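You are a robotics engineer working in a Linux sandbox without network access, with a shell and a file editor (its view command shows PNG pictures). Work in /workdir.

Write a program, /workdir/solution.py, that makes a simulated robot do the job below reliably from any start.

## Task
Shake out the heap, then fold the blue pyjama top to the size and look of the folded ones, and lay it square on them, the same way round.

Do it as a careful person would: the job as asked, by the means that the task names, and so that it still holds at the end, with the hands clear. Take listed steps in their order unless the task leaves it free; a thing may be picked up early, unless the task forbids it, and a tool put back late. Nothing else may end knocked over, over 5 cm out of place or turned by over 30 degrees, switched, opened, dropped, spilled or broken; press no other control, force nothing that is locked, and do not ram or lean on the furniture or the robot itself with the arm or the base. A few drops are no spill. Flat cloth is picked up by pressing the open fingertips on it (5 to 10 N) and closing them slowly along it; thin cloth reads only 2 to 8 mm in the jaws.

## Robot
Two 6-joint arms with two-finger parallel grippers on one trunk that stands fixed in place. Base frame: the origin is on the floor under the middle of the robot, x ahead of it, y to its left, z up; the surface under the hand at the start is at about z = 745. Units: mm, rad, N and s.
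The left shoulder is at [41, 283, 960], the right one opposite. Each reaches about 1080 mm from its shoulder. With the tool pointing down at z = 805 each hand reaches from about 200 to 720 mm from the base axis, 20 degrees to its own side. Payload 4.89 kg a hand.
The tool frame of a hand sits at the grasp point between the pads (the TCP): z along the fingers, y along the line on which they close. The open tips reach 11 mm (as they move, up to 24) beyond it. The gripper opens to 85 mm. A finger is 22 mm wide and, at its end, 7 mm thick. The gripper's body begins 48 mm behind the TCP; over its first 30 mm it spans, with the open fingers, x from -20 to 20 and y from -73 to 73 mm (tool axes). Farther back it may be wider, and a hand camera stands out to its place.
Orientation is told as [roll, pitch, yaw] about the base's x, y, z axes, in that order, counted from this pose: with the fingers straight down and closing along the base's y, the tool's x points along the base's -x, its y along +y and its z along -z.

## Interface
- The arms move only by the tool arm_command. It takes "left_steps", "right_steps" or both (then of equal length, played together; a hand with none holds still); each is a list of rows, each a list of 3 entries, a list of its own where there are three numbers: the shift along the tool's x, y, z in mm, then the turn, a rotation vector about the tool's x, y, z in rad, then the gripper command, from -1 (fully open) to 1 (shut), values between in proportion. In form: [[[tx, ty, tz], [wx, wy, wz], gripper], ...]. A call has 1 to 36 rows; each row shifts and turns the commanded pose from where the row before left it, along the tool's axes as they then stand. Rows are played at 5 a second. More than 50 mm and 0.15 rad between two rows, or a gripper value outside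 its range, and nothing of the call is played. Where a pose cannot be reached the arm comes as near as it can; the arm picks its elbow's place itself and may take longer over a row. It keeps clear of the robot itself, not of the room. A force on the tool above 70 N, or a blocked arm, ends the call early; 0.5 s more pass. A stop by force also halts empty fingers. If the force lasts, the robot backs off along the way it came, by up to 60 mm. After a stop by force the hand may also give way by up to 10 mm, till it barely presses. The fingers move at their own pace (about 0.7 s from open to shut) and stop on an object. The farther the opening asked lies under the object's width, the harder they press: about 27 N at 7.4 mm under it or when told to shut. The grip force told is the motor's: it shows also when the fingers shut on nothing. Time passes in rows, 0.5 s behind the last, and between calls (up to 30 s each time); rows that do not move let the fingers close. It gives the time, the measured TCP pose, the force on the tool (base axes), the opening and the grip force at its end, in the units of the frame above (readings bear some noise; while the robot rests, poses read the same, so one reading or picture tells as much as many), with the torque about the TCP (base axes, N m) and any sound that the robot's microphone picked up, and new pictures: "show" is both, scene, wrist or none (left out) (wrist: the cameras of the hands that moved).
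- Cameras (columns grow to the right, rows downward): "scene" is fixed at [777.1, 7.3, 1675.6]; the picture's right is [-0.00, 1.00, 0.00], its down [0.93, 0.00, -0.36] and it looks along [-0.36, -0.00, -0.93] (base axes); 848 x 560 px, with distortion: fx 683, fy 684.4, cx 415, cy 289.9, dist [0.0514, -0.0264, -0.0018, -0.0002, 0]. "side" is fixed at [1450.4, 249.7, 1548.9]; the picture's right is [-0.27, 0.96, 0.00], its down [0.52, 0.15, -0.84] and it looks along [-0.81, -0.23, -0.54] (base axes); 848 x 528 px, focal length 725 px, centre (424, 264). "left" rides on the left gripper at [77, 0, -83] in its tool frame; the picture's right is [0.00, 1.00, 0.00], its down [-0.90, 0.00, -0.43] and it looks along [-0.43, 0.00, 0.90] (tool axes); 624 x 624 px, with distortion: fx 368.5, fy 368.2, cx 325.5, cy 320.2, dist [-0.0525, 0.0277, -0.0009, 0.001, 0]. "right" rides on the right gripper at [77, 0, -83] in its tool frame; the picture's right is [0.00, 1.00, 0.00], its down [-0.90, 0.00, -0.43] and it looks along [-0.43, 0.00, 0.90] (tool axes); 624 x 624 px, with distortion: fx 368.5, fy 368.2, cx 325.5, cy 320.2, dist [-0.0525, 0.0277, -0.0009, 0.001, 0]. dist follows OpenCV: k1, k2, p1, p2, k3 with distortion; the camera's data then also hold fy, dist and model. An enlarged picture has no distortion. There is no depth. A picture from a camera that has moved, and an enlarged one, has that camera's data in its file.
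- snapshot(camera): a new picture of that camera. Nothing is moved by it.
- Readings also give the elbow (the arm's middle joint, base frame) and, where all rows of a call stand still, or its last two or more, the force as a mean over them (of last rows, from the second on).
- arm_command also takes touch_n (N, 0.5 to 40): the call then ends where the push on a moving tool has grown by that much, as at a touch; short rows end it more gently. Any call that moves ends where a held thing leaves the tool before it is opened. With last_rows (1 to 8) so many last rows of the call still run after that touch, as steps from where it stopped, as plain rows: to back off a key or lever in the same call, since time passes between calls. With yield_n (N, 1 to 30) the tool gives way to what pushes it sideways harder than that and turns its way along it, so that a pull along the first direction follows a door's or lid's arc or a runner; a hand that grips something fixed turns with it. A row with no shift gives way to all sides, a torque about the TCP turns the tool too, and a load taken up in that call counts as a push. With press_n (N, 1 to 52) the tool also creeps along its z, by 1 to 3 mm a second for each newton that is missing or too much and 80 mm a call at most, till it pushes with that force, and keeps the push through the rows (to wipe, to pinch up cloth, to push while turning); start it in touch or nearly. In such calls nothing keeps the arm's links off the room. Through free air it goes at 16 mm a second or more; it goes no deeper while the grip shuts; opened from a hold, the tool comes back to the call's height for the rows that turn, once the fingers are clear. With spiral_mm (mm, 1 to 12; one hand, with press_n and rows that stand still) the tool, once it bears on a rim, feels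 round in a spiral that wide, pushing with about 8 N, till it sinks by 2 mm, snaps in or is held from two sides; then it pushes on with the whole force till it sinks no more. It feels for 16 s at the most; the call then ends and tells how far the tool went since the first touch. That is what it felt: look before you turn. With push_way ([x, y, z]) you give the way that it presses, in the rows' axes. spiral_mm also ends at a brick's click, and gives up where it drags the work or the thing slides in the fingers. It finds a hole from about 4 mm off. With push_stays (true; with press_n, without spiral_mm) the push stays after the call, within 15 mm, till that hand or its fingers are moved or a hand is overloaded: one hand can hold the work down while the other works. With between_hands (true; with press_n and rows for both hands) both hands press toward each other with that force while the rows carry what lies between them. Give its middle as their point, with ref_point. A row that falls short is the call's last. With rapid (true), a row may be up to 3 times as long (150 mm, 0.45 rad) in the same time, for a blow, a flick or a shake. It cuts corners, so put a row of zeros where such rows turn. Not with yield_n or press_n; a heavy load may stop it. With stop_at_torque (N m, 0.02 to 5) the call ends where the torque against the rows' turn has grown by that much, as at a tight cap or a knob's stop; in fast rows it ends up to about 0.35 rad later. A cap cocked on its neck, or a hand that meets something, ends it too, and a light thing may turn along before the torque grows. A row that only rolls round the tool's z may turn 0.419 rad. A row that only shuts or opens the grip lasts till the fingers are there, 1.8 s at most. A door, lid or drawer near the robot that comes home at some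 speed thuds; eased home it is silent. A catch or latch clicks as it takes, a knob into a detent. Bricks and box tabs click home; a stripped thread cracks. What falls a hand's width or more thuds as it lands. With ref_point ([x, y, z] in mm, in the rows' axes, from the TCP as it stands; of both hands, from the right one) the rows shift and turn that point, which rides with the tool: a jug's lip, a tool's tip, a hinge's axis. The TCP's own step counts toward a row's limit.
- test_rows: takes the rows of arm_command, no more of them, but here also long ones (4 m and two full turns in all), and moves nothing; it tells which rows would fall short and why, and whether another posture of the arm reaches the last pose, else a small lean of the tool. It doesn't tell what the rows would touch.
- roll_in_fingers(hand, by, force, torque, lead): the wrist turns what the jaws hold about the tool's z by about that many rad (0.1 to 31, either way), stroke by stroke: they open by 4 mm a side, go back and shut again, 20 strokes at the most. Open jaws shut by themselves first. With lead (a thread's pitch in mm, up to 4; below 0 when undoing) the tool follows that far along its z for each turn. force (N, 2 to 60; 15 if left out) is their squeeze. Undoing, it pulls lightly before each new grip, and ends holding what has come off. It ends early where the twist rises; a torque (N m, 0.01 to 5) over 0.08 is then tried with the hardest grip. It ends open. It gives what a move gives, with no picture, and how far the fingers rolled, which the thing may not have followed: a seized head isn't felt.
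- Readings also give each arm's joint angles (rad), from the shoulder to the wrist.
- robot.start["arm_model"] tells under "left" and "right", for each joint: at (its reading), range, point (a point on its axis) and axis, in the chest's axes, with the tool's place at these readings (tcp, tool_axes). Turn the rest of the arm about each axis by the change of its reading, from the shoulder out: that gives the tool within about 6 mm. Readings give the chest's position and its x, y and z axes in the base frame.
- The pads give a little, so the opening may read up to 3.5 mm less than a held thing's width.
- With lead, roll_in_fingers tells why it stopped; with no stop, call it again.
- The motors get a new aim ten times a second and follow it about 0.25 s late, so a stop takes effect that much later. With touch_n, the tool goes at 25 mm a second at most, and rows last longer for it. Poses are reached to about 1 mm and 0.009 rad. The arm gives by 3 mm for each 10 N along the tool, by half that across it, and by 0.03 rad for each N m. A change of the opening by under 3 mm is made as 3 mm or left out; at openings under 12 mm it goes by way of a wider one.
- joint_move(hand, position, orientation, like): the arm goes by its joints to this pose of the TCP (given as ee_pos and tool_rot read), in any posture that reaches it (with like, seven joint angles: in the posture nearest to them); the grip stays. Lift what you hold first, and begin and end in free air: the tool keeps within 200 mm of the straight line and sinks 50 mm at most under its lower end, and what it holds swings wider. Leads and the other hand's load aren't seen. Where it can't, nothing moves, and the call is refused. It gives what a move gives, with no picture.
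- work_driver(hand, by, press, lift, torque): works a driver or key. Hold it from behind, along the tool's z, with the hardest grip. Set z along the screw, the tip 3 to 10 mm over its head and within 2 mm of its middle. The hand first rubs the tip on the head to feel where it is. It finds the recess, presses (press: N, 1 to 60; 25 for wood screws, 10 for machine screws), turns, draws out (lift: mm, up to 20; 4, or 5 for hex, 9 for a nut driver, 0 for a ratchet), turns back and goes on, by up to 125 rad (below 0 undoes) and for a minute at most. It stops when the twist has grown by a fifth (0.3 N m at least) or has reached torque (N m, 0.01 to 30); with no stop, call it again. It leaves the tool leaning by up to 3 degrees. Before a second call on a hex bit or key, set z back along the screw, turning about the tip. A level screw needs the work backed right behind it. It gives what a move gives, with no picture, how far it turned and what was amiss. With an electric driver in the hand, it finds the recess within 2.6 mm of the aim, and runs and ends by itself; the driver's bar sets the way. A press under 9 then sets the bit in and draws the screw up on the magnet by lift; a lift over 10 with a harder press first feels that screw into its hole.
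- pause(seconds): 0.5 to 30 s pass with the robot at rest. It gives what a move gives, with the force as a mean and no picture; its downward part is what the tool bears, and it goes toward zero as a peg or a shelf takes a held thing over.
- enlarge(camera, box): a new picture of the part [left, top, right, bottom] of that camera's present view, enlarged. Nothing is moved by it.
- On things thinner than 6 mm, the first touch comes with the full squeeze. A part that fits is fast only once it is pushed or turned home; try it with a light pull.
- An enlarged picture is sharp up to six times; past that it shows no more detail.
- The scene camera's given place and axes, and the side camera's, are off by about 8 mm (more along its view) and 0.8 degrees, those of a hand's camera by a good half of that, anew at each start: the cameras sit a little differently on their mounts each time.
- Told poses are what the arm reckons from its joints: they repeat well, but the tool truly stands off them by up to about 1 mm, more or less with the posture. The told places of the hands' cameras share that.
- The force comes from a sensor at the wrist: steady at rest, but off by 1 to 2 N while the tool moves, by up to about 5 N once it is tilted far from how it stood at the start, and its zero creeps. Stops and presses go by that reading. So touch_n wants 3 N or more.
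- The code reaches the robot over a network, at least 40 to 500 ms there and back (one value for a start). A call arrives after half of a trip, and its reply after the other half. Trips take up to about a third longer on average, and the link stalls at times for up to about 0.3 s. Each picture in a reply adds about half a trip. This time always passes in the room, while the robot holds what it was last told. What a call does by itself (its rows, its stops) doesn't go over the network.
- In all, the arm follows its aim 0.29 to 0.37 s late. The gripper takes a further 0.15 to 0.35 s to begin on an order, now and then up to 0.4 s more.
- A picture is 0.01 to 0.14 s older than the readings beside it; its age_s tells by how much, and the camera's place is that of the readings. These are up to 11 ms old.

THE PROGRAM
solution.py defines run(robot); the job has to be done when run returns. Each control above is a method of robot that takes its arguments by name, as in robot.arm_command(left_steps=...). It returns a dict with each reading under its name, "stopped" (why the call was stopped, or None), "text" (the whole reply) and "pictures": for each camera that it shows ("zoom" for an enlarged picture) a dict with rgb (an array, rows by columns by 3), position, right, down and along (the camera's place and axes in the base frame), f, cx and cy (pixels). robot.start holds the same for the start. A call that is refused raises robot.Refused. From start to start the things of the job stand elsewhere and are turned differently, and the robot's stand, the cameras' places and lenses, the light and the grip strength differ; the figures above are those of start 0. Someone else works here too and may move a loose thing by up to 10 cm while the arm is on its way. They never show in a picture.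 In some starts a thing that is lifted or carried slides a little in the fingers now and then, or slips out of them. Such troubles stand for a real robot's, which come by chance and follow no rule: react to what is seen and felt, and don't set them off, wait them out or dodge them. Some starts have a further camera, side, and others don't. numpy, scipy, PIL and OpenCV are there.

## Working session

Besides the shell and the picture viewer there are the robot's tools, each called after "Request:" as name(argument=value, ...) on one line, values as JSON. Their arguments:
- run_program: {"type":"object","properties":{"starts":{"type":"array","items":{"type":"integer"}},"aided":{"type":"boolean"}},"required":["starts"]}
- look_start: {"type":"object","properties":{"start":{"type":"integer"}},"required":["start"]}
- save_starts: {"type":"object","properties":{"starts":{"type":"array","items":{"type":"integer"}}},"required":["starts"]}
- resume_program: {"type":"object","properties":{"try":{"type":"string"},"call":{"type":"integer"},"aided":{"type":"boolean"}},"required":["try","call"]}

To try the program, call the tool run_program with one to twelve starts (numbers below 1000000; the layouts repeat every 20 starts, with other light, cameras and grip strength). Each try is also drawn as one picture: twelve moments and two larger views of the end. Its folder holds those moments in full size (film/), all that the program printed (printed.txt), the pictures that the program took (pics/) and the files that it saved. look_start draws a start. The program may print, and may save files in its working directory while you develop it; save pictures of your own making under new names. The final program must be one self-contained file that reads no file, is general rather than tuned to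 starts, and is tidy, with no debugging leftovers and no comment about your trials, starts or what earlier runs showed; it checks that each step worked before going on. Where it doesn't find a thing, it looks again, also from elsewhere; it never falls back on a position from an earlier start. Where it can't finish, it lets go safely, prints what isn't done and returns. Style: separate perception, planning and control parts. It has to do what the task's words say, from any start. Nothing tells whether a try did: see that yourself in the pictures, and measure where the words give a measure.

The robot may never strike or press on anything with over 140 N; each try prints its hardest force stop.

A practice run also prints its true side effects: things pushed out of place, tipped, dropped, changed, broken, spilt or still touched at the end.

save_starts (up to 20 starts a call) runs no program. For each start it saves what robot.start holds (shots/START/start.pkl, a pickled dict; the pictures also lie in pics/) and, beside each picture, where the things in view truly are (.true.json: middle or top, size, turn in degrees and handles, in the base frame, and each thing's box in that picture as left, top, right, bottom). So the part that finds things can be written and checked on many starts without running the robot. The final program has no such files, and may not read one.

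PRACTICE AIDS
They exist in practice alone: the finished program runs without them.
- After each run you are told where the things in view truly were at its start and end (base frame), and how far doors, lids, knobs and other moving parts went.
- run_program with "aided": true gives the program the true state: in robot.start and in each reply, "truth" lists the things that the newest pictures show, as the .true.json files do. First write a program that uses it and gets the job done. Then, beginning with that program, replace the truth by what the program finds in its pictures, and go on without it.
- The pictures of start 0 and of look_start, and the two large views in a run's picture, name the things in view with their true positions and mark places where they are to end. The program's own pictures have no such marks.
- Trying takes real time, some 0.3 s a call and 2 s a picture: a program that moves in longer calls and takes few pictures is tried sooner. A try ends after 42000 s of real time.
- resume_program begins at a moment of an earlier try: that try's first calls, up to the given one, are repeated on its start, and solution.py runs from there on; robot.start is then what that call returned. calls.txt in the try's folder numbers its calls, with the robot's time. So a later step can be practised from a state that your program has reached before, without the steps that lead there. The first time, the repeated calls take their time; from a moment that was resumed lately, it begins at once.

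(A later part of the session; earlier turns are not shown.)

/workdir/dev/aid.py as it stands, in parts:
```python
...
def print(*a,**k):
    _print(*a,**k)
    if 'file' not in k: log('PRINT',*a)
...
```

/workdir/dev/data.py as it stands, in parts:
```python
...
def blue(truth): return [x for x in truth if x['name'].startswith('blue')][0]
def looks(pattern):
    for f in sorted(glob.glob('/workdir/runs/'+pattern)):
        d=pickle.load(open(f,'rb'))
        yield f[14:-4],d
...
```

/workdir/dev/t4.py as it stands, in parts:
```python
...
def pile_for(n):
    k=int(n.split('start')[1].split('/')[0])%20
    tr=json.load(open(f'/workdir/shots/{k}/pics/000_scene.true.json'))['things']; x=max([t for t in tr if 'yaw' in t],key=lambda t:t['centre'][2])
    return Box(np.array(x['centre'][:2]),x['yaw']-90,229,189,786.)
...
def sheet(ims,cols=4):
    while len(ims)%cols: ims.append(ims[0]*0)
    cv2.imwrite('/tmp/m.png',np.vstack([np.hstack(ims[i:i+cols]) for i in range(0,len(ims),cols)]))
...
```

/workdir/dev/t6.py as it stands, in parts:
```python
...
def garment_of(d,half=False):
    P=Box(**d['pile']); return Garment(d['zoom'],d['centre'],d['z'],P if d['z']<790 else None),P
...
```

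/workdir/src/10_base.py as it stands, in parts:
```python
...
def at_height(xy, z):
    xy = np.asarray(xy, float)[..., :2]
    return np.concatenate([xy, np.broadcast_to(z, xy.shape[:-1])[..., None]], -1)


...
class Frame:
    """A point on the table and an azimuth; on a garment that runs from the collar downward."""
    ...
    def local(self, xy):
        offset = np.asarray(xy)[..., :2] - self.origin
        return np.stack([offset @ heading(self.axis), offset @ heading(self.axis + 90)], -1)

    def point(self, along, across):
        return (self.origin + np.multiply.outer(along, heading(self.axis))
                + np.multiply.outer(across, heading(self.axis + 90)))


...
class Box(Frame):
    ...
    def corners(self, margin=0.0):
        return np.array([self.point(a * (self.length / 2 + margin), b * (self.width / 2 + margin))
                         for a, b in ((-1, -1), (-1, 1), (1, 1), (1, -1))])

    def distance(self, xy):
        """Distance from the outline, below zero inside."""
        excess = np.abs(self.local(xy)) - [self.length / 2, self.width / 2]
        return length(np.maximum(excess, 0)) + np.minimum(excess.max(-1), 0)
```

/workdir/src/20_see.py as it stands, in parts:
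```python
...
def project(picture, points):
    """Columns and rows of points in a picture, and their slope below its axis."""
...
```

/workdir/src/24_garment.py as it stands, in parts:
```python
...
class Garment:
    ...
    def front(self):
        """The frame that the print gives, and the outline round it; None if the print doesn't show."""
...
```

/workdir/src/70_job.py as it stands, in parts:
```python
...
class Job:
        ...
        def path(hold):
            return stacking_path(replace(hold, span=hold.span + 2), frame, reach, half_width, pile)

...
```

```bash
cd /workdir; for k in 100 101 102 103 104 105 106 107 108 109 110 111; do echo == $k; grep -E '^[0-9][0-9]_(look|half|stack)|^TAKE|^STEP|^PRINT| 8 press_n' runs/011_start$k/log.txt | sed -E 's/np\.(float64|True_|False_)/\1/g; s/ F\[[^]]*\]//g; s/, \[0, 0\]//g; s/float64//g' | cut -c1-150 | grep -v set_down; done
```

```text
== 100
03_look open 0.19 shoulders None print None
TAKE {'left': ([757, -119], 60, -30), 'right': ([720, -321], -108, -18)}
== 101
03_look open 0.19 shoulders None print None
TAKE {'left': ([746, -107], 75, -15), 'right': ([716, -309], -120, -15)}
   t 24.5 1063 8 press_n l:[747, -108, 772] w38.3 f1.4 r:[716, -309, 770] w38.1 f1.4 
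PRINT Looking again, as a move was refused: the controller broke the call off; the robot may have moved
04_look open 0.19 shoulders None print None
TAKE {'left': ([713, -110], 113, 8), 'right': ([721, -309], -117, -12)}
   t 49.7 2092 8 press_n l:[713, -110, 776] w38.3 f0.5 r:[721, -308, 770] w38.3 f0.7 
PRINT Looking again, as a move was refused: the controller broke the call off; the robot may have moved
05_look open 0.19 shoulders None print None
TAKE {'left': ([746, -111], 81, -9), 'right': ([721, -309], -115, -10)}
   t 82.1 2879 8 press_n l:[747, -112, 773] w6.8 f12.8 r:[721, -308, 771] w4.1 f41.1 
STEP spread [None, 278.0, 460.0]
06_look open 0.65 shoulders None print ([1078, 78], 153)
TAKE {'left': ([855, 403], 93, 3), 'right': ([671, 204], -175, 95)}
   t 129.1 4215 8 press_n l:[854, 402, 771] w2.4 f40.7 r:[671, 205, 770] w4.3 f7.2 
STEP spread [385.0, 230.0, 320.0]
07_look open 0.81 shoulders ([723, 313], -44, False_, (5.3)) print None
TAKE {'left': ([812, 387], -59, 31), 'right': ([652, 221], -29, 61)}
   t 164.6 4966 8 press_n l:[813, 387, 771] w2.4 f40.5 r:[652, 222, 770] w2.7 f40.7 
STEP fold_bottom []
STEP stack []
08_half open 0.51 shoulders ([818, 60], 98, True_, (7.9)) print ([906, 83], 126)
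PRINT Looking again, as cloth sticks out above the collar
09_look open 0.53 shoulders ([819, 55], 98, True_, (7.9)) print ([908, 84], 126)
TAKE {'left': ([931, 83], 113, 23, [7, 3]), 'right': ([703, 52], 83, -7, [8, -1])}
   t 202.1 5833 8 press_n l:[928, 82, 771] w1.6 f41.0 r:[700, 52, 771] w2.7 f40.4 
STEP fold_bottom []
STEP stack []
10_half open 0.43 shoulders None print ([947, 164], 147)
PRINT Looking again, as it is folded 201 mm long instead of 224 mm
PRINT Not done: the top is neither folded nor laid on the pile.
== 102
03_look open 0.18 shoulders None print None
TAKE {'left': ([757, -111], 72, -18), 'right': ([720, -308], -120, -15)}
   t 36.1 1175 8 press_n l:[757, -111, 772] w38.4 f0.9 r:[720, -308, 771] w38.4 f0.7 
PRINT Looking again, as a move was refused: the controller broke the call off; the robot may have moved
04_look open 0.19 shoulders None print None
TAKE {'left': ([721, -112], 112, 7), 'right': ([726, -305], -116, -11)}
   t 67.6 2362 8 press_n l:[722, -113, 776] w38.4 f0.7 r:[726, -305, 771] w38.4 f0.2 
PRINT Looking again, as a move was refused: the controller broke the call off; the robot may have moved
05_look open 0.19 shoulders None print None
TAKE {'left': ([757, -113], 78, -27), 'right': ([675, -267], -155, 100)}
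   t 109.1 3175 8 press_n l:[758, -114, 773] w7.6 f6.8 r:[676, -268, 774] w7.6 f8.5 
STEP spread [None, 278.0, 460.0]
06_look open 0.54 shoulders ([992, 291], -108, False_, (6.9)) print None
TAKE {'left': ([764, 270], 157, 67), 'right': ([867, -18], -102, -12)}
   t 160.2 4561 8 press_n l:[765, 269, 771] w3.6 f4.4 r:[868, -17, 775] w7.2 f7.7 
STEP spread [None, 278.0, 460.0]
07_look open 0.60 shoulders ([784, -80], -39, True_, (2.3)) print ([764, -69], -37)
TAKE {'left': ([866, 2], -54, -144), 'right': ([723, -178], -24, 51)}
   t 209.6 5755 8 press_n l:[867, 1, 771] w5.2 f4.2 r:[723, -178, 771] w5.2 f6.2 
STEP spread [375.0, 278.0, None]
PRINT Not done: the heap isn't shaken out, and the top is neither folded nor laid on the pile.
== 103
03_look open 0.17 shoulders None print None
TAKE {'left': ([683, -135], 103, 13), 'right': ([761, -309], -82, 8)}
   t 29.2 986 8 press_n l:[684, -136, 776] w5.3 f41.8 r:[761, -309, 781] w5.6 f30.3 
STEP spread [None, 278.0, 460.0]
04_look open 0.38 shoulders None print None
TAKE {'left': ([797, 216], 116, 26), 'right': ([894, -32], -85, 5, [4, 0])}
   t 70.1 2656 8 press_n l:[797, 216, 773] w5.9 f6.9 r:[893, -32, 776] w7.1 f10.2 
STEP spread [None, 278.0, 460.0]
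05_look open 0.53 shoulders None print None
TAKE {'left': ([800, -131], 152, -103, [-2, -8]), 'right': ([919, -375], -102, -12)}
   t 108.0 3523 8 press_n l:[802, -129, 772] w3.1 f42.0 r:[919, -374, 772] w2.8 f42.2 
STEP spread [385.0, 230.0, 320.0]
06_look open 0.77 shoulders ([740, 296], -33, True_, (8.4)) print ([721, 334], -34)
TAKE {'left': ([813, 385], -48, 42), 'right': ([689, 192], -18, 72)}
   t 150.3 4473 8 press_n l:[813, 385, 771] w4.0 f6.4 r:[689, 192, 771] w4.7 f6.5 
STEP fold_bottom []
STEP stack []
07_half open 0.46 shoulders ([756, 64], 17, True_, (4.2)) print ([713, 58], 20)
PRINT Looking again, as it is folded 247 mm long instead of 221 mm
08_look open 0.47 shoulders ([756, 64], 17, True_, (4.7)) print ([715, 59], 20)
TAKE {'left': ([734, 177], 2, -88), 'right': ([802, -42], 32, 122)}
   t 195.9 5613 8 press_n l:[735, 177, 771] w2.8 f41.8 r:[803, -42, 772] w3.7 f6.6 
STEP fold_bottom []
STEP stack []
09_half open 0.46 shoulders ([753, 48], 21, True_, (2.8)) print ([714, 43], 21)
PRINT Looking again, as it is folded 251 mm long instead of 222 mm
PRINT Not done: the top is neither folded nor laid on the pile.
== 104
03_look open 0.18 shoulders None print None
TAKE {'left': ([722, -142], 74, -16), 'right': ([688, -339], -120, -15)}
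   t 26.9 1079 8 press_n l:[723, -142, 772] w38.0 f0.5 r:[688, -339, 771] w38.0 f0.7 
PRINT Looking again, as a move was refused: the controller broke the call off; the robot may have moved
04_look open 0.18 shoulders None print None
TAKE {'left': ([686, -146], 111, 6), 'right': ([690, -338], -118, -13)}
   t 52.0 2052 8 press_n l:[686, -146, 775] w38.0 f0.8 r:[690, -337, 771] w38.0 f0.4 
PRINT Looking again, as a move was refused: the controller broke the call off; the robot may have moved
05_look open 0.19 shoulders None print None
TAKE {'left': ([729, -148], 65, -25), 'right': ([643, -301], -153, -48)}
   t 83.8 2760 8 press_n l:[729, -148, 773] w4.8 f11.7 r:[643, -300, 776] w5.6 f7.3 
STEP spread [None, 278.0, 460.0]
06_look open 0.51 shoulders ([969, 282], -83, False_, (8.0)) print None
TAKE {'left': ([1084, 282], -98, -8, [32, -5]), 'right': ([856, 255], -68, 37, [29, 22])}
   t 125.0 3658 8 press_n l:[1073, 284, 774] w2.0 f41.1 r:[846, 248, 772] w2.8 f40.7 
STEP spread [375.0, 278.0, None]
07_look open 0.76 shoulders None print ([999, -21], 143)
TAKE {'left': ([776, 312], 93, 3), 'right': ([643, 112], -152, 118)}
   t 165.9 4645 8 press_n l:[777, 312, 771] w4.0 f5.1 r:[644, 113, 772] w4.0 f40.8 
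STEP spread [385.0, 230.0, 320.0]
08_look open 0.65 shoulders None print None
TAKE {'left': ([853, 362], 76, -14), 'right': ([673, 169], -178, 92)}
   t 204.2 5644 8 press_n l:[853, 361, 771] w2.8 f39.9 r:[673, 170, 772] w2.0 f40.7 
STEP spread [None, 278.0, 460.0]
PRINT Not done: the heap isn't shaken out, and the top is neither folded nor laid on the pile.
== 105
03_look open 0.18 shoulders None print None
TAKE {'left': ([755, -155], 90, -15), 'right': ([716, -322], -162, 108)}
== 106
03_look open 0.18 shoulders None print None
TAKE {'left': ([749, -112], 73, -17), 'right': ([716, -310], -122, -17)}
   t 25.1 1106 8 press_n l:[750, -112, 772] w38.4 f0.2 r:[717, -309, 771] w38.1 f0.1 
PRINT Looking again, as a move was refused: the controller broke the call off; the robot may have moved
04_look open 0.18 shoulders None print None
TAKE {'left': ([715, -115], 111, 6), 'right': ([720, -310], -119, -14)}
   t 53.8 1768 8 press_n l:[716, -116, 775] w2.9 f40.7 r:[720, -310, 772] w3.8 f40.4 
STEP spread [None, 278.0, 460.0]
05_look open 0.62 shoulders None print None
TAKE {'left': ([816, 43], 142, 52), 'right': ([831, -226], -128, -38)}
   t 95.6 3036 8 press_n l:[817, 42, 771] w2.6 f40.7 r:[831, -226, 771] w4.5 f8.7 
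STEP spread [385.0, 230.0, 320.0]
06_look open 0.82 shoulders ([745, -324], 46, False_, (5.0)) print None
TAKE {'left': ([671, -235], 31, -59), 'right': ([836, -395], 61, -29)}
   t 134.8 3840 8 press_n l:[672, -235, 771] w2.9 f41.0 r:[836, -394, 771] w5.1 f6.1 
STEP fold_bottom []
STEP stack []
07_half open 0.41 shoulders None print ([970, -47], 160)
TAKE {'left': ([746, -58], 250, -20, [11, -4]), 'right': ([854, -98], 250, 160, [-7, 3])}
   t 173.4 4823 8 press_n l:[743, -56, 774] w5.1 f11.3 r:[858, -99, 774] w6.7 f6.2 
08_stack open 0.29 shoulders None print ([446, -57], 35)
PRINT Looking again, as it sticks out over the pile
PRINT Not done: the folded top lies on the pile, but it sticks out over the pile.
== 107
03_look open 0.18 shoulders None print None
TAKE {'left': ([755, -120], 56, -34), 'right': ([716, -311], -109, -19)}
   t 35.2 1054 8 press_n l:[756, -120, 772] w5.5 f4.7 r:[716, -311, 772] w6.7 f7.8 
STEP spread [None, 278.0, 460.0]
04_look open 0.56 shoulders None print None
TAKE {'left': ([835, 116], 135, 45), 'right': ([841, -151], -135, -45)}
   t 78.2 2403 8 press_n l:[836, 115, 771] w5.5 f3.5 r:[842, -150, 770] w3.0 f32.8 
STEP spread [385.0, 230.0, 320.0]
05_look open 0.72 shoulders ([725, -184], 9, True_, (8.8)) print ([685, -169], 9)
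TAKE {'left': ([719, -68], -6, -96), 'right': ([756, -295], 24, -66)}
   t 114.7 3103 8 press_n l:[720, -68, 771] w3.0 f32.7 r:[756, -295, 770] w2.2 f32.8 
STEP spread [375.0, 278.0, None]
06_look open 0.81 shoulders None print None
TAKE {'left': ([659, -193], 174, -96), 'right': ([819, -393], -96, -6)}
   t 155.2 3994 8 press_n l:[660, -194, 771] w4.8 f4.6 r:[820, -392, 770] w3.3 f33.1 
STEP spread [385.0, 230.0, 320.0]
07_look open 0.72 shoulders ([740, -301], 48, True_, (2.9)) print ([707, -322], 47)
TAKE {'left': ([662, -215], 33, -57), 'right': ([834, -368], 63, -27)}
   t 195.6 5039 8 press_n l:[663, -214, 771] w5.2 f2.9 r:[835, -368, 770] w2.2 f33.0 
STEP fold_bottom []
STEP stack []
08_half open 0.46 shoulders ([763, -253], 54, True_, (3.2)) print ([738, -283], 56)
TAKE {'left': ([786, -55], 146, -124), 'right': ([721, -150], 146, 56, [2, 3])}
   t 234.3 6133 8 press_n l:[786, -56, 773] w6.3 f6.2 r:[721, -151, 774] w6.7 f7.5 
09_stack open 0.27 shoulders None print ([503, -53], 57)
PRINT The top lies folded on the pile.
== 108
03_look open 0.18 shoulders None print None
TAKE {'left': ([752, -195], 58, -32, [3, -2]), 'right': ([713, -396], -111, -21)}
   t 24.0 957 8 press_n l:[751, -194, 772] w38.3 f0.4 r:[714, -395, 773] w38.3 f1.5 
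PRINT Looking again, as a move was refused: the controller broke the call off; the robot may have moved
04_look open 0.19 shoulders None print None
TAKE {'left': ([681, -215], 147, -123), 'right': ([749, -397], -76, 14)}
== 109
03_look open 0.18 shoulders None print None
TAKE {'left': ([678, -130], 109, 19), 'right': ([761, -312], -80, 10)}
   t 35.5 1000 8 press_n l:[679, -131, 775] w4.8 f21.1 r:[761, -312, 779] w4.0 f31.2 
STEP spread [None, 278.0, 460.0]
04_look open 0.48 shoulders None print None
TAKE {'left': ([822, 99], 83, -7), 'right': ([763, -196], -152, -62)}
   t 84.1 2633 8 press_n l:[823, 98, 775] w6.5 f4.9 r:[764, -196, 771] w3.2 f31.0 
STEP spread [None, 278.0, 460.0]
05_look open 0.46 shoulders ([814, -72], 29, False_, (3.3)) print None
TAKE {'left': ([770, 35], 14, -76), 'right': ([881, -166], 44, -46)}
   t 126.7 3577 8 press_n l:[771, 35, 772] w6.1 f3.5 r:[881, -165, 771] w5.1 f5.4 
STEP spread [375.0, 278.0, None]
06_look open 0.82 shoulders None print ([1080, -47], -155)
TAKE {'left': ([662, -82], 159, -111), 'right': ([760, -313], -111, -21)}
   t 168.8 4536 8 press_n l:[664, -83, 771] w4.0 f4.2 r:[761, -312, 771] w3.6 f31.1 
STEP spread [385.0, 230.0, 320.0]
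PRINT Not done: the heap isn't shaken out, and the top is neither folded nor laid on the pile.
== 110
03_look open 0.19 shoulders None print None
TAKE {'left': ([685, -179], 73, -17), 'right': ([645, -380], -120, -15)}
   t 28.3 1112 8 press_n l:[685, -179, 772] w38.5 f1.0 r:[646, -379, 770] w38.5 f0.6 
PRINT Looking again, as a move was refused: the controller broke the call off; the robot may have moved
04_look open 0.19 shoulders None print None
TAKE {'left': ([643, -184], 112, 7), 'right': ([646, -378], -121, -16)}
   t 59.8 1974 8 press_n l:[643, -184, 775] w2.9 f41.9 r:[647, -377, 772] w3.2 f41.9 
STEP spread [None, 278.0, 460.0]
05_look open 0.66 shoulders None print None
TAKE {'left': ([677, 249], 139, 49), 'right': ([682, -30], -132, -42)}
   t 105.5 3086 8 press_n l:[677, 249, 771] w2.2 f39.6 r:[683, -29, 771] w4.3 f4.8 
STEP spread [385.0, 230.0, 320.0]
06_look open 0.85 shoulders ([700, 3], 7, False_, (3.4)) print None
TAKE {'left': ([700, 118], -8, -98), 'right': ([727, -110], 22, 112)}
   t 146.1 3867 8 press_n l:[701, 118, 771] w2.5 f42.1 r:[727, -110, 771] w2.9 f41.8 
STEP fold_bottom []
STEP stack []
07_half open 0.47 shoulders None print ([816, 141], 137)
TAKE {'left': ([601, 217], 227, -43), 'right': ([686, 139], 227, 137, [-3, 3])}
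   t 188.7 4862 8 press_n l:[601, 218, 773] w3.6 f41.9 r:[687, 139, 774] w6.5 f8.4 
08_stack open 0.31 shoulders None print ([352, -124], 42)
PRINT Looking again, as it sticks out over the pile
PRINT Not done: the folded top lies on the pile, but it sticks out over the pile.
== 111
03_look open 0.17 shoulders None print None
TAKE {'left': ([675, -155], 97, -8), 'right': ([643, -319], -162, 108)}
   t 36.5 1312 8 press_n l:[675, -156, 778] w39.3 f1.2 r:[643, -318, 774] w38.3 f0.3 
PRINT Looking again, as a move was refused: the controller broke the call off; the robot may have moved
04_look open 0.19 shoulders None print None
TAKE {'left': ([659, -156], 132, -138), 'right': ([648, -319], -146, 124)}
   t 77.9 2502 8 press_n l:[660, -156, 776] w7.3 f15.0 r:[649, -319, 776] w6.9 f2.6 
STEP spread [None, 278.0, 460.0]
05_look open 0.58 shoulders None print None
TAKE {'left': ([673, -172], 177, -93), 'right': ([826, -337], -99, -9)}
   t 132.9 3993 8 press_n l:[675, -172, 772] w6.3 f3.2 r:[826, -336, 772] w7.3 f2.2 
STEP spread [385.0, 230.0, 320.0]
06_look open 0.64 shoulders None print None
TAKE {'left': ([777, -116], 101, 11), 'right': ([751, -353], -140, -50)}
   t 178.5 5269 8 press_n l:[776, -117, 772] w4.3 f21.7 r:[751, -352, 772] w7.3 f4.1 
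STEP spread [None, 278.0, 460.0]
PRINT Not done: the heap isn't shaken out, and the top is neither folded nor laid on the pile.
```

```bash
cd /workdir; cat dev/data.py dev/t6.py dev/t4.py dev/t5.py; grep -h -B1 -A3 ' 2 press' runs/009_start{10,2,16}/log.txt | cut -c1-200 | head -60
```

```text
import pickle,glob,os,numpy as np
def blue(truth): return [x for x in truth if x['name'].startswith('blue')][0]
def looks(pattern):
    for f in sorted(glob.glob('/workdir/runs/'+pattern)):
        d=pickle.load(open(f,'rb'))
        yield f[14:-4],d
def load_src(*names):
    ns={}
    files=sorted(glob.glob('/workdir/src/*.py'))
    for f in files: exec(compile(open(f).read(),f,'exec'),ns)
    return ns
import sys; sys.path.insert(0,'dev')
from t4 import *
def garment_of(d,half=False):
    P=Box(**d['pile']); return Garment(d['zoom'],d['centre'],d['z'],P if d['z']<790 else None),P
def px_of(v): return lambda p:tuple(((np.asarray(p)[:2]-v.corner)/v.step)[::-1].astype(int).tolist())
if __name__=='__main__':
  ims=[]
  for n,d in looks(sys.argv[1]):
    g,P=garment_of(d); im=draw(g,n[4:],g.shoulders(),680); px=px_of(g.views[1]); t=blue(d['truth'])
    for i,c in enumerate(t['own_corners']): cv2.putText(im,'HHSS'[i],tuple(np.add(px(c),(-6,6)).tolist()),0,.6,(0,255,255),2)
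    opts=corner_grasps(g,P,[])
    for o,col in zip(opts[:2],((0,255,0),(255,128,0))):
        p=[px(x.point) for x in o[0].values()]; cv2.line(im,p[0],p[-1],col,2)
    r=int(sys.argv[2]) if len(sys.argv)>2 else 340; im=im[340-r:340+r,340-r:340+r].copy(); cv2.putText(im,n[4:],(3,22),0,.7,(0,0,0),2)
    ims.append(cv2.resize(im,(380,380),interpolation=cv2.INTER_AREA))
  sheet(ims,4)
import sys,cv2,numpy as np,json,time
sys.path.insert(0,'dev'); from data import *
globals().update(load_src())
def pile_for(n):
    k=int(n.split('start')[1].split('/')[0])%20
    tr=json.load(open(f'/workdir/shots/{k}/pics/000_scene.true.json'))['things']; x=max([t for t in tr if 'yaw' in t],key=lambda t:t['centre'][2])
    return Box(np.array(x['centre'][:2]),x['yaw']-90,229,189,786.)
def draw(g,title,sh=None,size=470):
    v=g.views[1]; im=np.ascontiguousarray(v.redraw(np.asarray(v.picture['rgb']))[:,:,::-1]); px=lambda p:tuple(((np.asarray(p)[:2]-v.corner)/v.step)[::-1].astype(int).tolist())
    for p,s in zip(g.contour,g.stitched): cv2.circle(im,px(p),2 if s else 0,(0,255,0) if s else (255,255,255),-1)
    for c in g.corners: cv2.circle(im,px(c.point),5,(0,0,255),-1); cv2.line(im,px(c.point),px(c.point+30*heading(c.outward)),(0,0,255),2); cv2.putText(im,'%.2f'%c.sharpness,px(c.point+45*heading(c.outward)),0,.6,(0,0,255),2)
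    if sh:
        cv2.line(im,px(sh.frame.point(0,-115)),px(sh.frame.point(0,115)),(255,0,255),2); cv2.line(im,px(sh.frame.origin),px(sh.frame.point(200,0)),(255,0,255),2); title+=' up%d %.1f'%(sh.face_up,sh.misfit)
    cv2.putText(im,title,(3,22),0,.8,(0,0,0),4); cv2.putText(im,title,(3,22),0,.8,(0,255,255),2); return cv2.resize(im,(size,size),interpolation=cv2.INTER_AREA)
def sheet(ims,cols=4):
    while len(ims)%cols: ims.append(ims[0]*0)
    cv2.imwrite('/tmp/m.png',np.vstack([np.hstack(ims[i:i+cols]) for i in range(0,len(ims),cols)]))
if __name__=='__main__':
  ims=[]
  for pat in sys.argv[1:]:
    for n,d in looks(pat):
        t=blue(d['truth']); pics=d.get('zoom') or d['pictures']; t0=time.time()
        g=Garment([pics[h] for h in HANDS],np.array(t['centre'][:2]),pile_for(n)); t1=time.time(); sh=g.shoulders(); t2=time.time()
        per=[find_shoulders(v,m) for v,m in zip(g.views,g.masks)]
        print(n,round(g.openness,2),t['lies_open'],[p and round(p.misfit,1) for p in per],sh and sh.frame.local(np.array(t['neck'])).round(),round(t1-t0,2),round(t2-t1,2))
        ims.append(draw(g,n[4:],sh,376))
  sheet(ims,5)
import sys; sys.path.insert(0,'dev')
from t4 import *
ims=[]
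for pat,z in (('009_*/d_half.pkl',760),('009_*/h_end.pkl',805)):
    for n,d in looks(pat):
        t=blue(d['truth']); pile=pile_for(n); c=np.array(t['centre'][:2])
        fr=[]
        for h in HANDS:
            v=TopView(d['zoom'][h],c,230,z); m=pieces(v.cloth(),100)[0]; fr.append(find_print(v,m))
        im=np.ascontiguousarray(v.redraw(np.asarray(v.picture['rgb']))[:,:,::-1]); px=lambda p:tuple(((np.asarray(p)[:2]-v.corner)/v.step)[::-1].astype(int).tolist())
        f=[x for x in fr if x]
        if f:
            f=mean_frame(f); cv2.line(im,px(f.point(0,-115)),px(f.point(0,115)),(255,0,255),1); cv2.line(im,px(f.origin),px(f.point(222,0)),(255,0,255),1)
            print(n,[x and (pile.local(x.origin).round(),round(x.axis-pile.axis)) for x in fr],'neck',f.local(np.array(t['neck'])).round(),t['top_z'],t['centre'][2])
        cv2.polylines(im,[np.array([px(pile.point(a*114.5,b*94.5)) for a,b in((1,1),(1,-1),(-1,-1),(-1,1))])],True,(0,0,255),1)
        cv2.putText(im,n[4:],(3,22),0,.7,(0,0,0),2); ims.append(cv2.resize(im,(380,380),interpolation=cv2.INTER_AREA))
sheet(ims,5)
   t 5.9 211 3 press_n l:[683, -201, 779] F[0.3, 0.3, 3.9] w38.5 f0.0 r:[641, -365, 771] F[-0.7, -0.4, 4.2] w38.1 f0.8 
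   t 11.8 565 2 press_n l:[683, -200, 776] F[-1.4, 1.0, 8.1] w3.1 f27.5 r:[641, -365, 772] F[1.1, 0.8, 6.7] w3.8 f10.0 
   t 13.4 640 1 r:[641, -365, 773] F[0.2, -0.7, 1.7] w12.9 f0.0 
   t 19.3 1005 2 r:[641, -364, 773] F[0.9, 0.1, 1.6] w4.5 f6.0 
   t 20.5 1067 1 r:[640, -365, 773] F[0.5, -1.0, 1.8] w13.3 f0.2 
--
   t 56.2 2019 3 press_n l:[794, 242, 770] F[-1.4, -0.3, 6.8] w38.8 f1.0 r:[759, -20, 770] F[-1.0, -1.6, 8.0] w38.8 f1.9 
   t 62.1 2237 2 press_n l:[794, 242, 772] F[0.6, -1.9, 7.2] w3.5 f8.4 r:[759, -20, 771] F[-0.6, 1.4, 6.8] w3.8 f27.7 
   t 63.9 2330 1 l:[794, 242, 772] F[-0.3, 0.0, 2.4] w13.6 f0.1 
   t 69.8 2503 2 l:[794, 242, 772] F[0.5, -1.0, 2.4] w4.5 f3.1 
   t 71.1 2560 1 l:[794, 243, 772] F[-0.5, -0.3, 3.0] w13.3 f0.2 
--
   t 102.3 3359 3 press_n l:[655, -7, 770] F[-1.3, 0.4, 7.8] w38.5 f0.7 r:[877, -66, 769] F[-0.6, -0.3, 6.7] w38.5 f1.2 
   t 104.0 3401 2 press_n l:[656, -7, 772] F[0.9, 0.2, 7.9] w3.1 f27.7 r:[877, -66, 771] F[-0.5, 0.4, 6.8] w2.8 f27.9 
   t 106.7 3462 9 l:[733, 133, 1158] F[0.1, 0.1, 0.0] w3.1 f27.6 r:[902, -22, 1154] F[0.6, 0.3, 1.4] w2.8 f28.2 
fold place [740.   0.] 45.00000000000003
   t 108.4 3496 4 l:[664, 89, 1146] F[0.3, 0.1, -0.1] w3.1 f27.6 r:[824, -78, 1147] F[0.6, 0.1, 0.2] w2.8 f27.6 
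--
   t 127.8 3894 3 press_n l:[798, 180, 773] F[-0.3, 0.5, 6.6] w38.5 f0.8 r:[713, 95, 773] F[-0.8, -1.6, 6.1] w38.1 f0.8 
   t 131.0 4040 2 press_n l:[798, 180, 774] F[-0.1, -0.2, 6.4] w3.8 f28.4 r:[714, 95, 775] F[2.2, 0.2, 6.7] w6.6 f15.6 
   t 133.3 4177 1 r:[713, 96, 776] F[0.8, -0.5, 1.2] w12.2 f0.1 
   t 139.2 4423 2 r:[713, 96, 776] F[1.3, -0.2, 1.8] w6.6 f10.3 
   t 140.5 4469 1 r:[713, 96, 777] F[0.9, 0.0, 0.5] w13.3 f0.1 
--
   t 7.5 325 3 press_n l:[754, -129, 777] F[0.0, 0.3, 6.1] w38.4 f0.5 r:[712, -295, 771] F[-0.3, -0.6, 6.0] w37.9 f0.8 
   t 13.6 652 2 press_n l:[753, -129, 776] F[0.2, -1.1, 6.8] w5.2 f7.0 r:[712, -295, 772] F[1.7, 0.6, 6.6] w3.1 f44.8 
   t 16.2 794 1 l:[753, -129, 777] F[0.3, 0.2, 1.9] w12.8 f0.0 
   t 18.4 930 2 l:[752, -129, 778] F[-0.3, 0.2, 1.0] w3.1 f44.9 
   t 21.1 1052 9 l:[845, -3, 1121] F[0.3, -0.9, -0.4] w3.1 f44.7 r:[809, -167, 1123] F[-0.1, -0.1, -0.6] w3.1 f44.1 
--
   t 47.7 1663 3 press_n l:[796, -6, 770] F[-1.2, 0.7, 7.6] w38.4 f1.0 r:[842, -265, 770] F[-0.9, -0.4, 8.2] w38.4 f0.4 
   t 53.7 1830 2 press_n l:[796, -7, 771] F[-0.6, -0.8, 8.3] w3.6 f10.5 r:[842, -265, 771] F[0.9, 0.5, 6.5] w3.1 f44.7 
   t 56.0 1898 1 l:[796, -7, 772] F[-0.2, 0.0, 0.9] w13.7 f0.3 
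   t 57.6 1965 2 l:[796, -7, 772] F[0.4, -0.5, 1.7] w2.4 f44.6 
   t 60.4 2072 9 l:[848, 132, 1172] F[0.7, -0.9, -0.1] w2.4 f45.1 r:[894, -134, 1170] F[0.5, -0.5, -1.7] w3.1 f45.2 
--
   t 82.0 2492 3 press_n l:[938, 22, 771] F[0.1, -0.2, 7.6] w38.9 f1.1 r:[738, -1, 772] F[-0.5, -2.0, 6.1] w38.4 f0.8 
   t 83.8 2554 2 press_n l:[938, 21, 773] F[0.6, -1.7, 7.8] w2.9 f44.8 r:[739, -1, 773] F[1.7, -2.4, 7.3] w2.4 f44.3 
   t 86.6 2669 9 l:[892, 16, 1155] F[0.9, -1.5, -0.2] w2.9 f44.9 r:[802, -168, 1156] F[-0.1, -0.1, -0.9] w2.4 f44.6 
fold place [ 740. -300.] 55.0
   t 89.5 2780 10 l:[656, -230, 1144] F[1.7, -1.0, -0.5] w2.9 f44.9 r:[828, -351, 1147] F[-0.4, 0.3, -0.5] w1.9 f45.1 
--
   t 112.3 3276 3 press_n l:[746, -136, 775] F[-0.9, 0.7, 6.1] w37.9 f0.7 r:[676, -237, 775] F[0.3, -0.3, 6.1] w38.4 f0.6 
   t 115.7 3446 2 press_n l:[746, -135, 776] F[-0.6, -0.5, 5.8] w3.1 f45.0 r:[676, -237, 779] F[0.9, -1.6, 7.2] w7.2 f30.1 
   t 120.9 3647 17 l:[549, 116, 1140] F[-0.5, -0.5, 0.0] w3.1 f45.2 r:[474, 15, 1139] F[0.6, 0.1, -0.8] w6.5 f26.2 
e_hang ([[466.0, 12.0, 854.0], [475.0, 33.0, 1098.0], [500.0, 89.0, 1100.0], [509.0, 16.0, 811.0]], [434.0, -8.0, 1035.0])
   t 123.5 3727 7 l:[675, 23, 1004] F[-0.6, 0.0, -0.7] w3.1 f44.5 r:[598, -79, 1005] F[0.2, -0.3, -1.0] w6.5 f26.1 
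--
   t 6.0 218 3 press_n l:[786, -164, 779] F[-1.4, 0.5, 5.3] w38.7 f0.9 r:[746, -330, 771] F[-1.1, 0.1, 4.0] w38.0 f0.4 
   t 11.9 566 2 press_n l:[787, -164, 779] F[-1.3, -0.1, 7.3] w3.1 f33.6 r:[746, -329, 772] F[1.2, -0.3, 5.9] w3.6 f13.3 
   t 13.8 654 1 r:[746, -329, 772] F[-0.3, -0.7, 2.3] w12.7 f0.1 
   t 19.8 999 2 r:[746, -329, 772] F[0.0, -0.3, 2.1] w4.4 f3.2 
   t 21.0 1056 1 r:[747, -329, 772] F[-0.4, -0.5, 2.8] w13.3 f0.1 
--
   t 55.6 1985 3 press_n l:[892, 166, 770] F[-1.1, -0.2, 6.9] w38.5 f0.2 r:[884, -98, 770] F[-1.6, 0.4, 6.0] w38.5 f0.6 
   t 61.6 2213 2 press_n l:[892, 166, 772] F[1.0, -2.1, 7.1] w3.1 f12.2 r:[885, -97, 771] F[-1.5, 1.9, 8.3] w3.6 f21.9 
   t 63.2 2287 1 l:[893, 166, 772] F[0.0, -0.8, 1.5] w13.3 f0.4 
   t 64.8 2348 2 l:[893, 166, 772] F[0.6, -1.7, 1.4] w2.9 f33.9 
   t 67.6 2417 9 l:[920, 134, 1170] F[-1.1, -0.8, -0.2] w2.9 f33.5 r:[912, -134, 1170] F[0.4, 0.3, -0.9] w3.6 f21.6 
```

View /workdir/runs/011_start107/film.png

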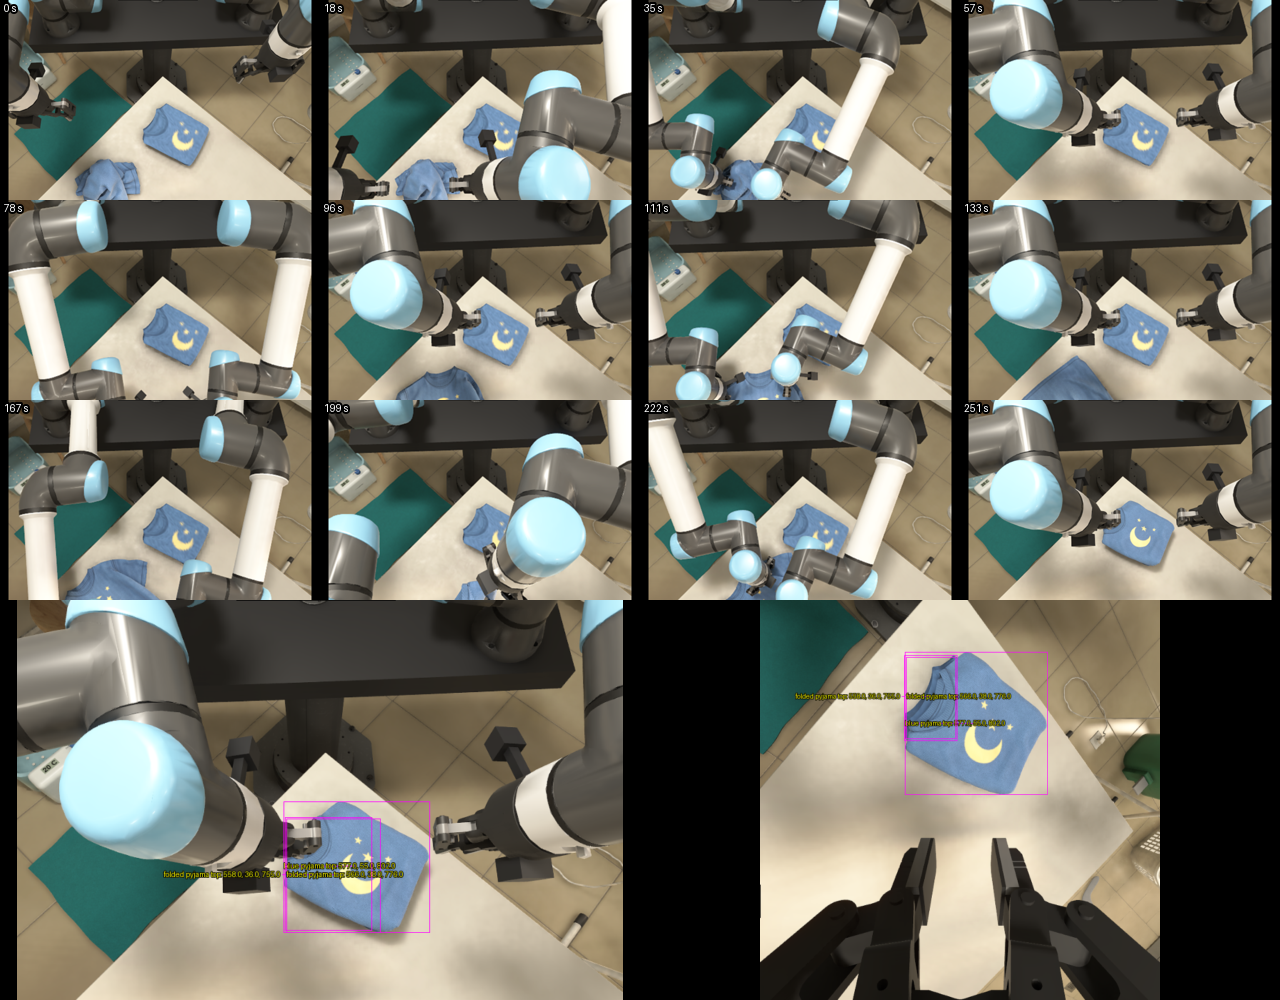

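```bash
cd /workdir; cat > dev/t7.py <<'E'
"half / stack sheets, drawn in the garment's or the pile's frame"
import sys; sys.path.insert(0,'dev')
from t6 import *
def turned(v,f,a0,a1,w,s):
    g=f.point(np.arange(a0,a1,1/s)[:,None],np.arange(-w,w,1/s)); c,r,_=project(v.picture,at_height(g,v.z))
    return np.ascontiguousarray(cv2.remap(np.asarray(v.picture['rgb']),c.astype('f4'),r.astype('f4'),cv2.INTER_CUBIC)[:,:,::-1]),(lambda p:tuple(((f.local(np.asarray(p,float))-[a0,-w])*s)[::-1].round().astype(int).tolist()))
if __name__=='__main__':
  ims=[]; both=len(sys.argv)>3
  for n,d in looks(sys.argv[1]):
    g,P=garment_of(d); t=blue(d['truth']); fr=g.front(); stack='stack' in n; T=pile_for(n)
    for v in g.views[0 if both else 1:]:
        if stack: f=T; im,px=turned(v,f,-160,160,160,1.5); cv2.polylines(im,[np.array([px(c) for c in T.corners()])],True,(0,0,255),1)
        else:
            f=fr[0] if fr else Frame(g.centre-[130,0],0.); im,px=turned(v,f,-90,390,240,1.); cv2.line(im,px(f.point(0,-115)),px(f.point(0,115)),(255,0,255),1); cv2.line(im,px(f.point(223,-150)),px(f.point(223,150)),(255,0,255),1)
        for i,c in enumerate(t['own_corners']+[t['neck']]): cv2.putText(im,'HHSSN'[i],tuple(np.add(px(c),(-5,5)).tolist()),0,.45,(0,255,255),1)
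        if stack:
            cv2.polylines(im,[np.array([px(c) for c in t['corners']])],True,(0,200,0),1)
        cv2.putText(im,n[9:],(3,20),0,.6,(0,0,0),2); ims.append(im)
    print(n,'corners',f.local(np.array(t['corners'])).round().astype(int).tolist(),'neck',f.local(np.array(t['neck'])).round(),'top',t['top_z'],'c',f.local(np.array(t['centre'])).round(),t['lies_open'],*([('print',T.local(fr[0].origin).round(),round(fr[0].axis-T.axis,1),'out',P.distance(fr[1]).max().round(),'pile',T.local(P.origin).round(),round(P.axis-T.axis,1))] if stack and fr else []))
  sheet(ims,int(sys.argv[2]))
E
python3 dev/t7.py '011_*/*stack.pkl' 3 both
```

```text
011_start106/08_stack corners [[112, -61], [104, 89], [-138, 59], [-119, -81]] neck [-129.    5.] top 844.0 c [7. 3.] 0.31 ('print', array([-130.,   12.]), 0.2, 'out', np.float64(27.0), 'pile', array([-2.,  1.]), np.float64(1.0))
011_start107/09_stack corners [[-87, -97], [121, -71], [110, 92], [-78, 101]] neck [-86.  -7.] top 832.0 c [20.  0.] 0.29 ('print', array([-111.,    4.]), -0.0, 'out', np.float64(24.0), 'pile', array([ 1., -1.]), np.float64(-0.1))
011_start110/08_stack corners [[109, -96], [117, 85], [-122, 57], [-105, -80]] neck [-119.    2.] top 834.0 c [23. -2.] 0.32 ('print', array([-108.,   12.]), -2.3, 'out', np.float64(36.0), 'pile', array([ 4., -1.]), np.float64(-0.7))
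```

View /tmp/m.png

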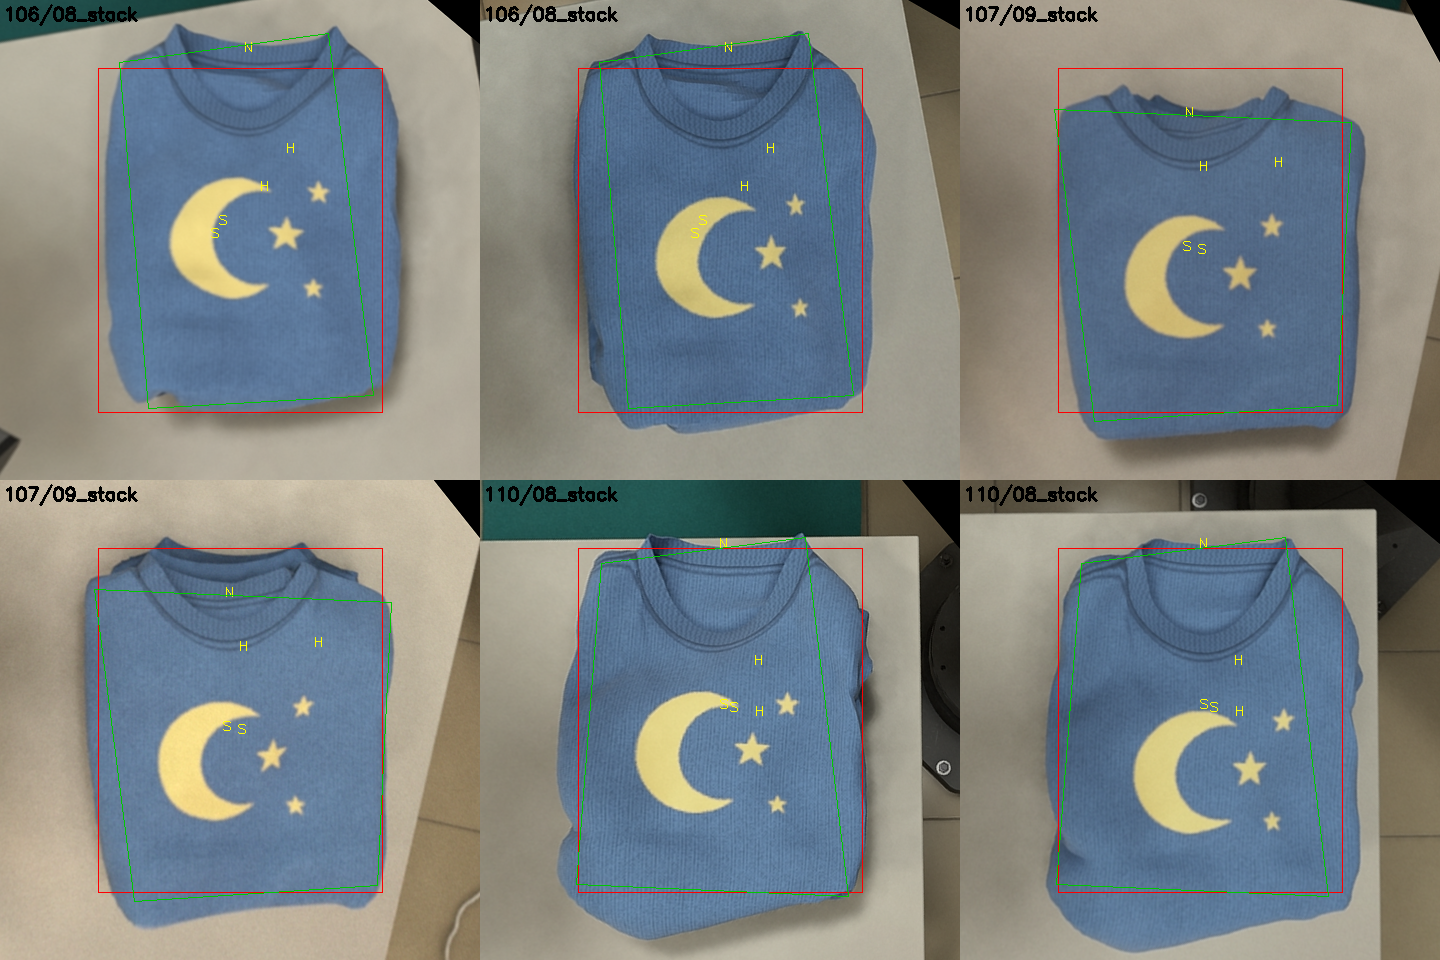

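```bash
cd /workdir; python3 dev/t7.py '011_*/*half.pkl' 4 && python3 - <<'E'
import cv2; im=cv2.imread('/tmp/m.png'); cv2.imwrite('/tmp/m.png',cv2.resize(im,None,fx=.85,fy=.85,interpolation=cv2.INTER_AREA))
E
for k in 101 103 106 107 110; do echo == $k; grep -A9 'STEP fold_bottom' runs/011_start$k/log.txt | grep -A4 -E 'route.*route|route' | cut -c1-700 | grep -E 'route' | tail -2; done
```

```text
011_start101/08_half corners [[48, -199], [200, -170], [213, 149], [40, 161]] neck [-25.   1.] top 782.0 c [115.  -9.] 0.56
011_start101/10_half corners [[-32, -30], [145, -187], [242, 136], [78, 221]] neck [-30. -11.] top 791.0 c [107.  23.] 0.48
011_start103/07_half corners [[246, -167], [235, 137], [59, 127], [88, -213]] neck [ 18. -10.] top 783.0 c [145. -18.] 0.51
011_start103/09_half corners [[243, -166], [248, 144], [51, 133], [59, -163]] neck [17. -9.] top 782.0 c [148.  -9.] 0.51
011_start106/07_half corners [[36, 137], [39, -148], [209, -172], [213, 155]] neck [30.  6.] top 786.0 c [120.  -9.] 0.46
011_start107/08_half corners [[51, -163], [226, -174], [228, 140], [111, 203]] neck [25. -5.] top 778.0 c [137. -14.] 0.51
011_start110/07_half corners [[85, 205], [91, -215], [213, -174], [216, 144]] neck [46.  9.] top 798.0 c [119.  -9.] 0.5
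== 101
   route [{'l': ([968, 198, 1125], 50, [24, -12]), 'r': ([776, 65, 1125], 20, [12, 6])}]
   route [{'l': ([933, 248, 1085], 50, [12, -12]), 'r': ([742, 114, 1085], 20, [12, 0])}, {'l': ([858, 354, 960], 50, [0, 0]), 'r': ([667, 221, 960], 20, [6, 0])}, {'l': ([902, 292, 900], 50, [0, 0]), 'r': ([711, 159, 900], 20, [0, 0])}, {'l': ([939, 240, 849], 50, [0, 0]), 'r': ([747, 106, 849], 20, [0, 0])}, {'l': ([965, 202, 821], 50, [6, 0]), 'r': ([774, 69, 821], 20, [0, 0])}, {'l': ([976, 187, 798], 50, [12, 0]), 'r': ([784, 53, 798], 20, [0, 0])}, {'l': ([976, 187, 766], 50, [12, 0]), 'r': ([784, 53, 766], 20, [0, 0])}]
== 103
   route [{'l': ([747, 172, 1125], -85, [0, 0]), 'r': ([826, -47, 1125], 125, [12, 0])}]
   route [{'l': ([803, 192, 1085], -85, [0, 0]), 'r': ([883, -26, 1085], 125, [18, 6])}, {'l': ([929, 238, 956], -85, [6, 0]), 'r': ([1009, 20, 956], 125, [36, 18])}, {'l': ([859, 212, 898], -85, [0, 0]), 'r': ([939, -6, 898], 125, [18, 6])}, {'l': ([800, 191, 847], -85, [0, 0]), 'r': ([879, -28, 847], 125, [6, 0])}, {'l': ([758, 176, 819], -85, [0, 0]), 'r': ([837, -43, 819], 125, [0, 0])}, {'l': ([740, 169, 797], -85, [0, 0]), 'r': ([820, -49, 797], 125, [0, 0])}, {'l': ([740, 169, 765], -85, [0, 0]), 'r': ([820, -49, 765], 125, [0, 0])}]
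== 106
   route [{'l': ([947, 93, 1125], -125, [24, -18]), 'r': ([868, -124, 1125], -95, [12, 6])}]
   route [{'l': ([891, 114, 1085], -125, [12, -6]), 'r': ([812, -104, 1085], -95, [6, 0])}, {'l': ([768, 158, 959], -125, [0, 0]), 'r': ([689, -59, 959], -95, [0, 0])}, {'l': ([839, 133, 900], -125, [0, 0]), 'r': ([760, -85, 900], -95, [0, 0])}, {'l': ([899, 111, 849], -125, [0, 0]), 'r': ([820, -107, 849], -95, [0, 0])}, {'l': ([942, 95, 821], -125, [6, -6]), 'r': ([863, -122, 821], -95, [0, 0])}, {'l': ([960, 89, 798], -125, [12, -6]), 'r': ([880, -129, 798], -95, [0, 0])}, {'l': ([960, 89, 766], -125, [12, 0]), 'r': ([880, -129, 766], -95, [0, 0])}]
== 107
   route [{'l': ([693, -162, 1125], -50, [12, -6]), 'r': ([883, -295, 1125], -20, [12, 0])}]
   route [{'l': ([727, -113, 1085], -50, [6, -6]), 'r': ([918, -246, 1085], -20, [12, 0])}, {'l': ([802, -6, 960], -50, [0, 0]), 'r': ([993, -139, 960], -20, [24, 0])}, {'l': ([759, -68, 900], -50, [0, 0]), 'r': ([949, -201, 900], -20, [6, 0])}, {'l': ([722, -120, 849], -50, [0, 0]), 'r': ([912, -254, 849], -20, [0, 0])}, {'l': ([696, -158, 821], -50, [0, 0]), 'r': ([886, -291, 821], -20, [0, 0])}, {'l': ([685, -173, 798], -50, [0, 0]), 'r': ([875, -307, 798], -20, [0, 0])}, {'l': ([685, -173, 766], -50, [0, 0]), 'r': ([875, -307, 766], -20, [0, 0])}]
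== 110
   route [{'l': ([854, 271, 1125], -149, [6, 0]), 'r': ([689, 106, 1125], 60, [6, 6])}]
   route [{'l': ([811, 313, 1085], -146, [0, 0]), 'r': ([647, 149, 1085], 60, [6, 0])}, {'l': ([718, 406, 958], -137, [0, 0]), 'r': ([554, 242, 958], 60, [0, 0])}, {'l': ([772, 353, 900], -143, [0, 0]), 'r': ([607, 188, 900], 60, [0, 0])}, {'l': ([817, 308, 849], -146, [0, 0]), 'r': ([652, 143, 849], 60, [0, 0])}, {'l': ([849, 276, 820], -149, [0, 0]), 'r': ([684, 111, 820], 60, [0, 0])}, {'l': ([862, 262, 798], -150, [0, 0]), 'r': ([698, 98, 798], 60, [0, 0])}, {'l': ([862, 262, 766], -150, [0, 0]), 'r': ([698, 98, 766], 60, [0, 0])}]
```

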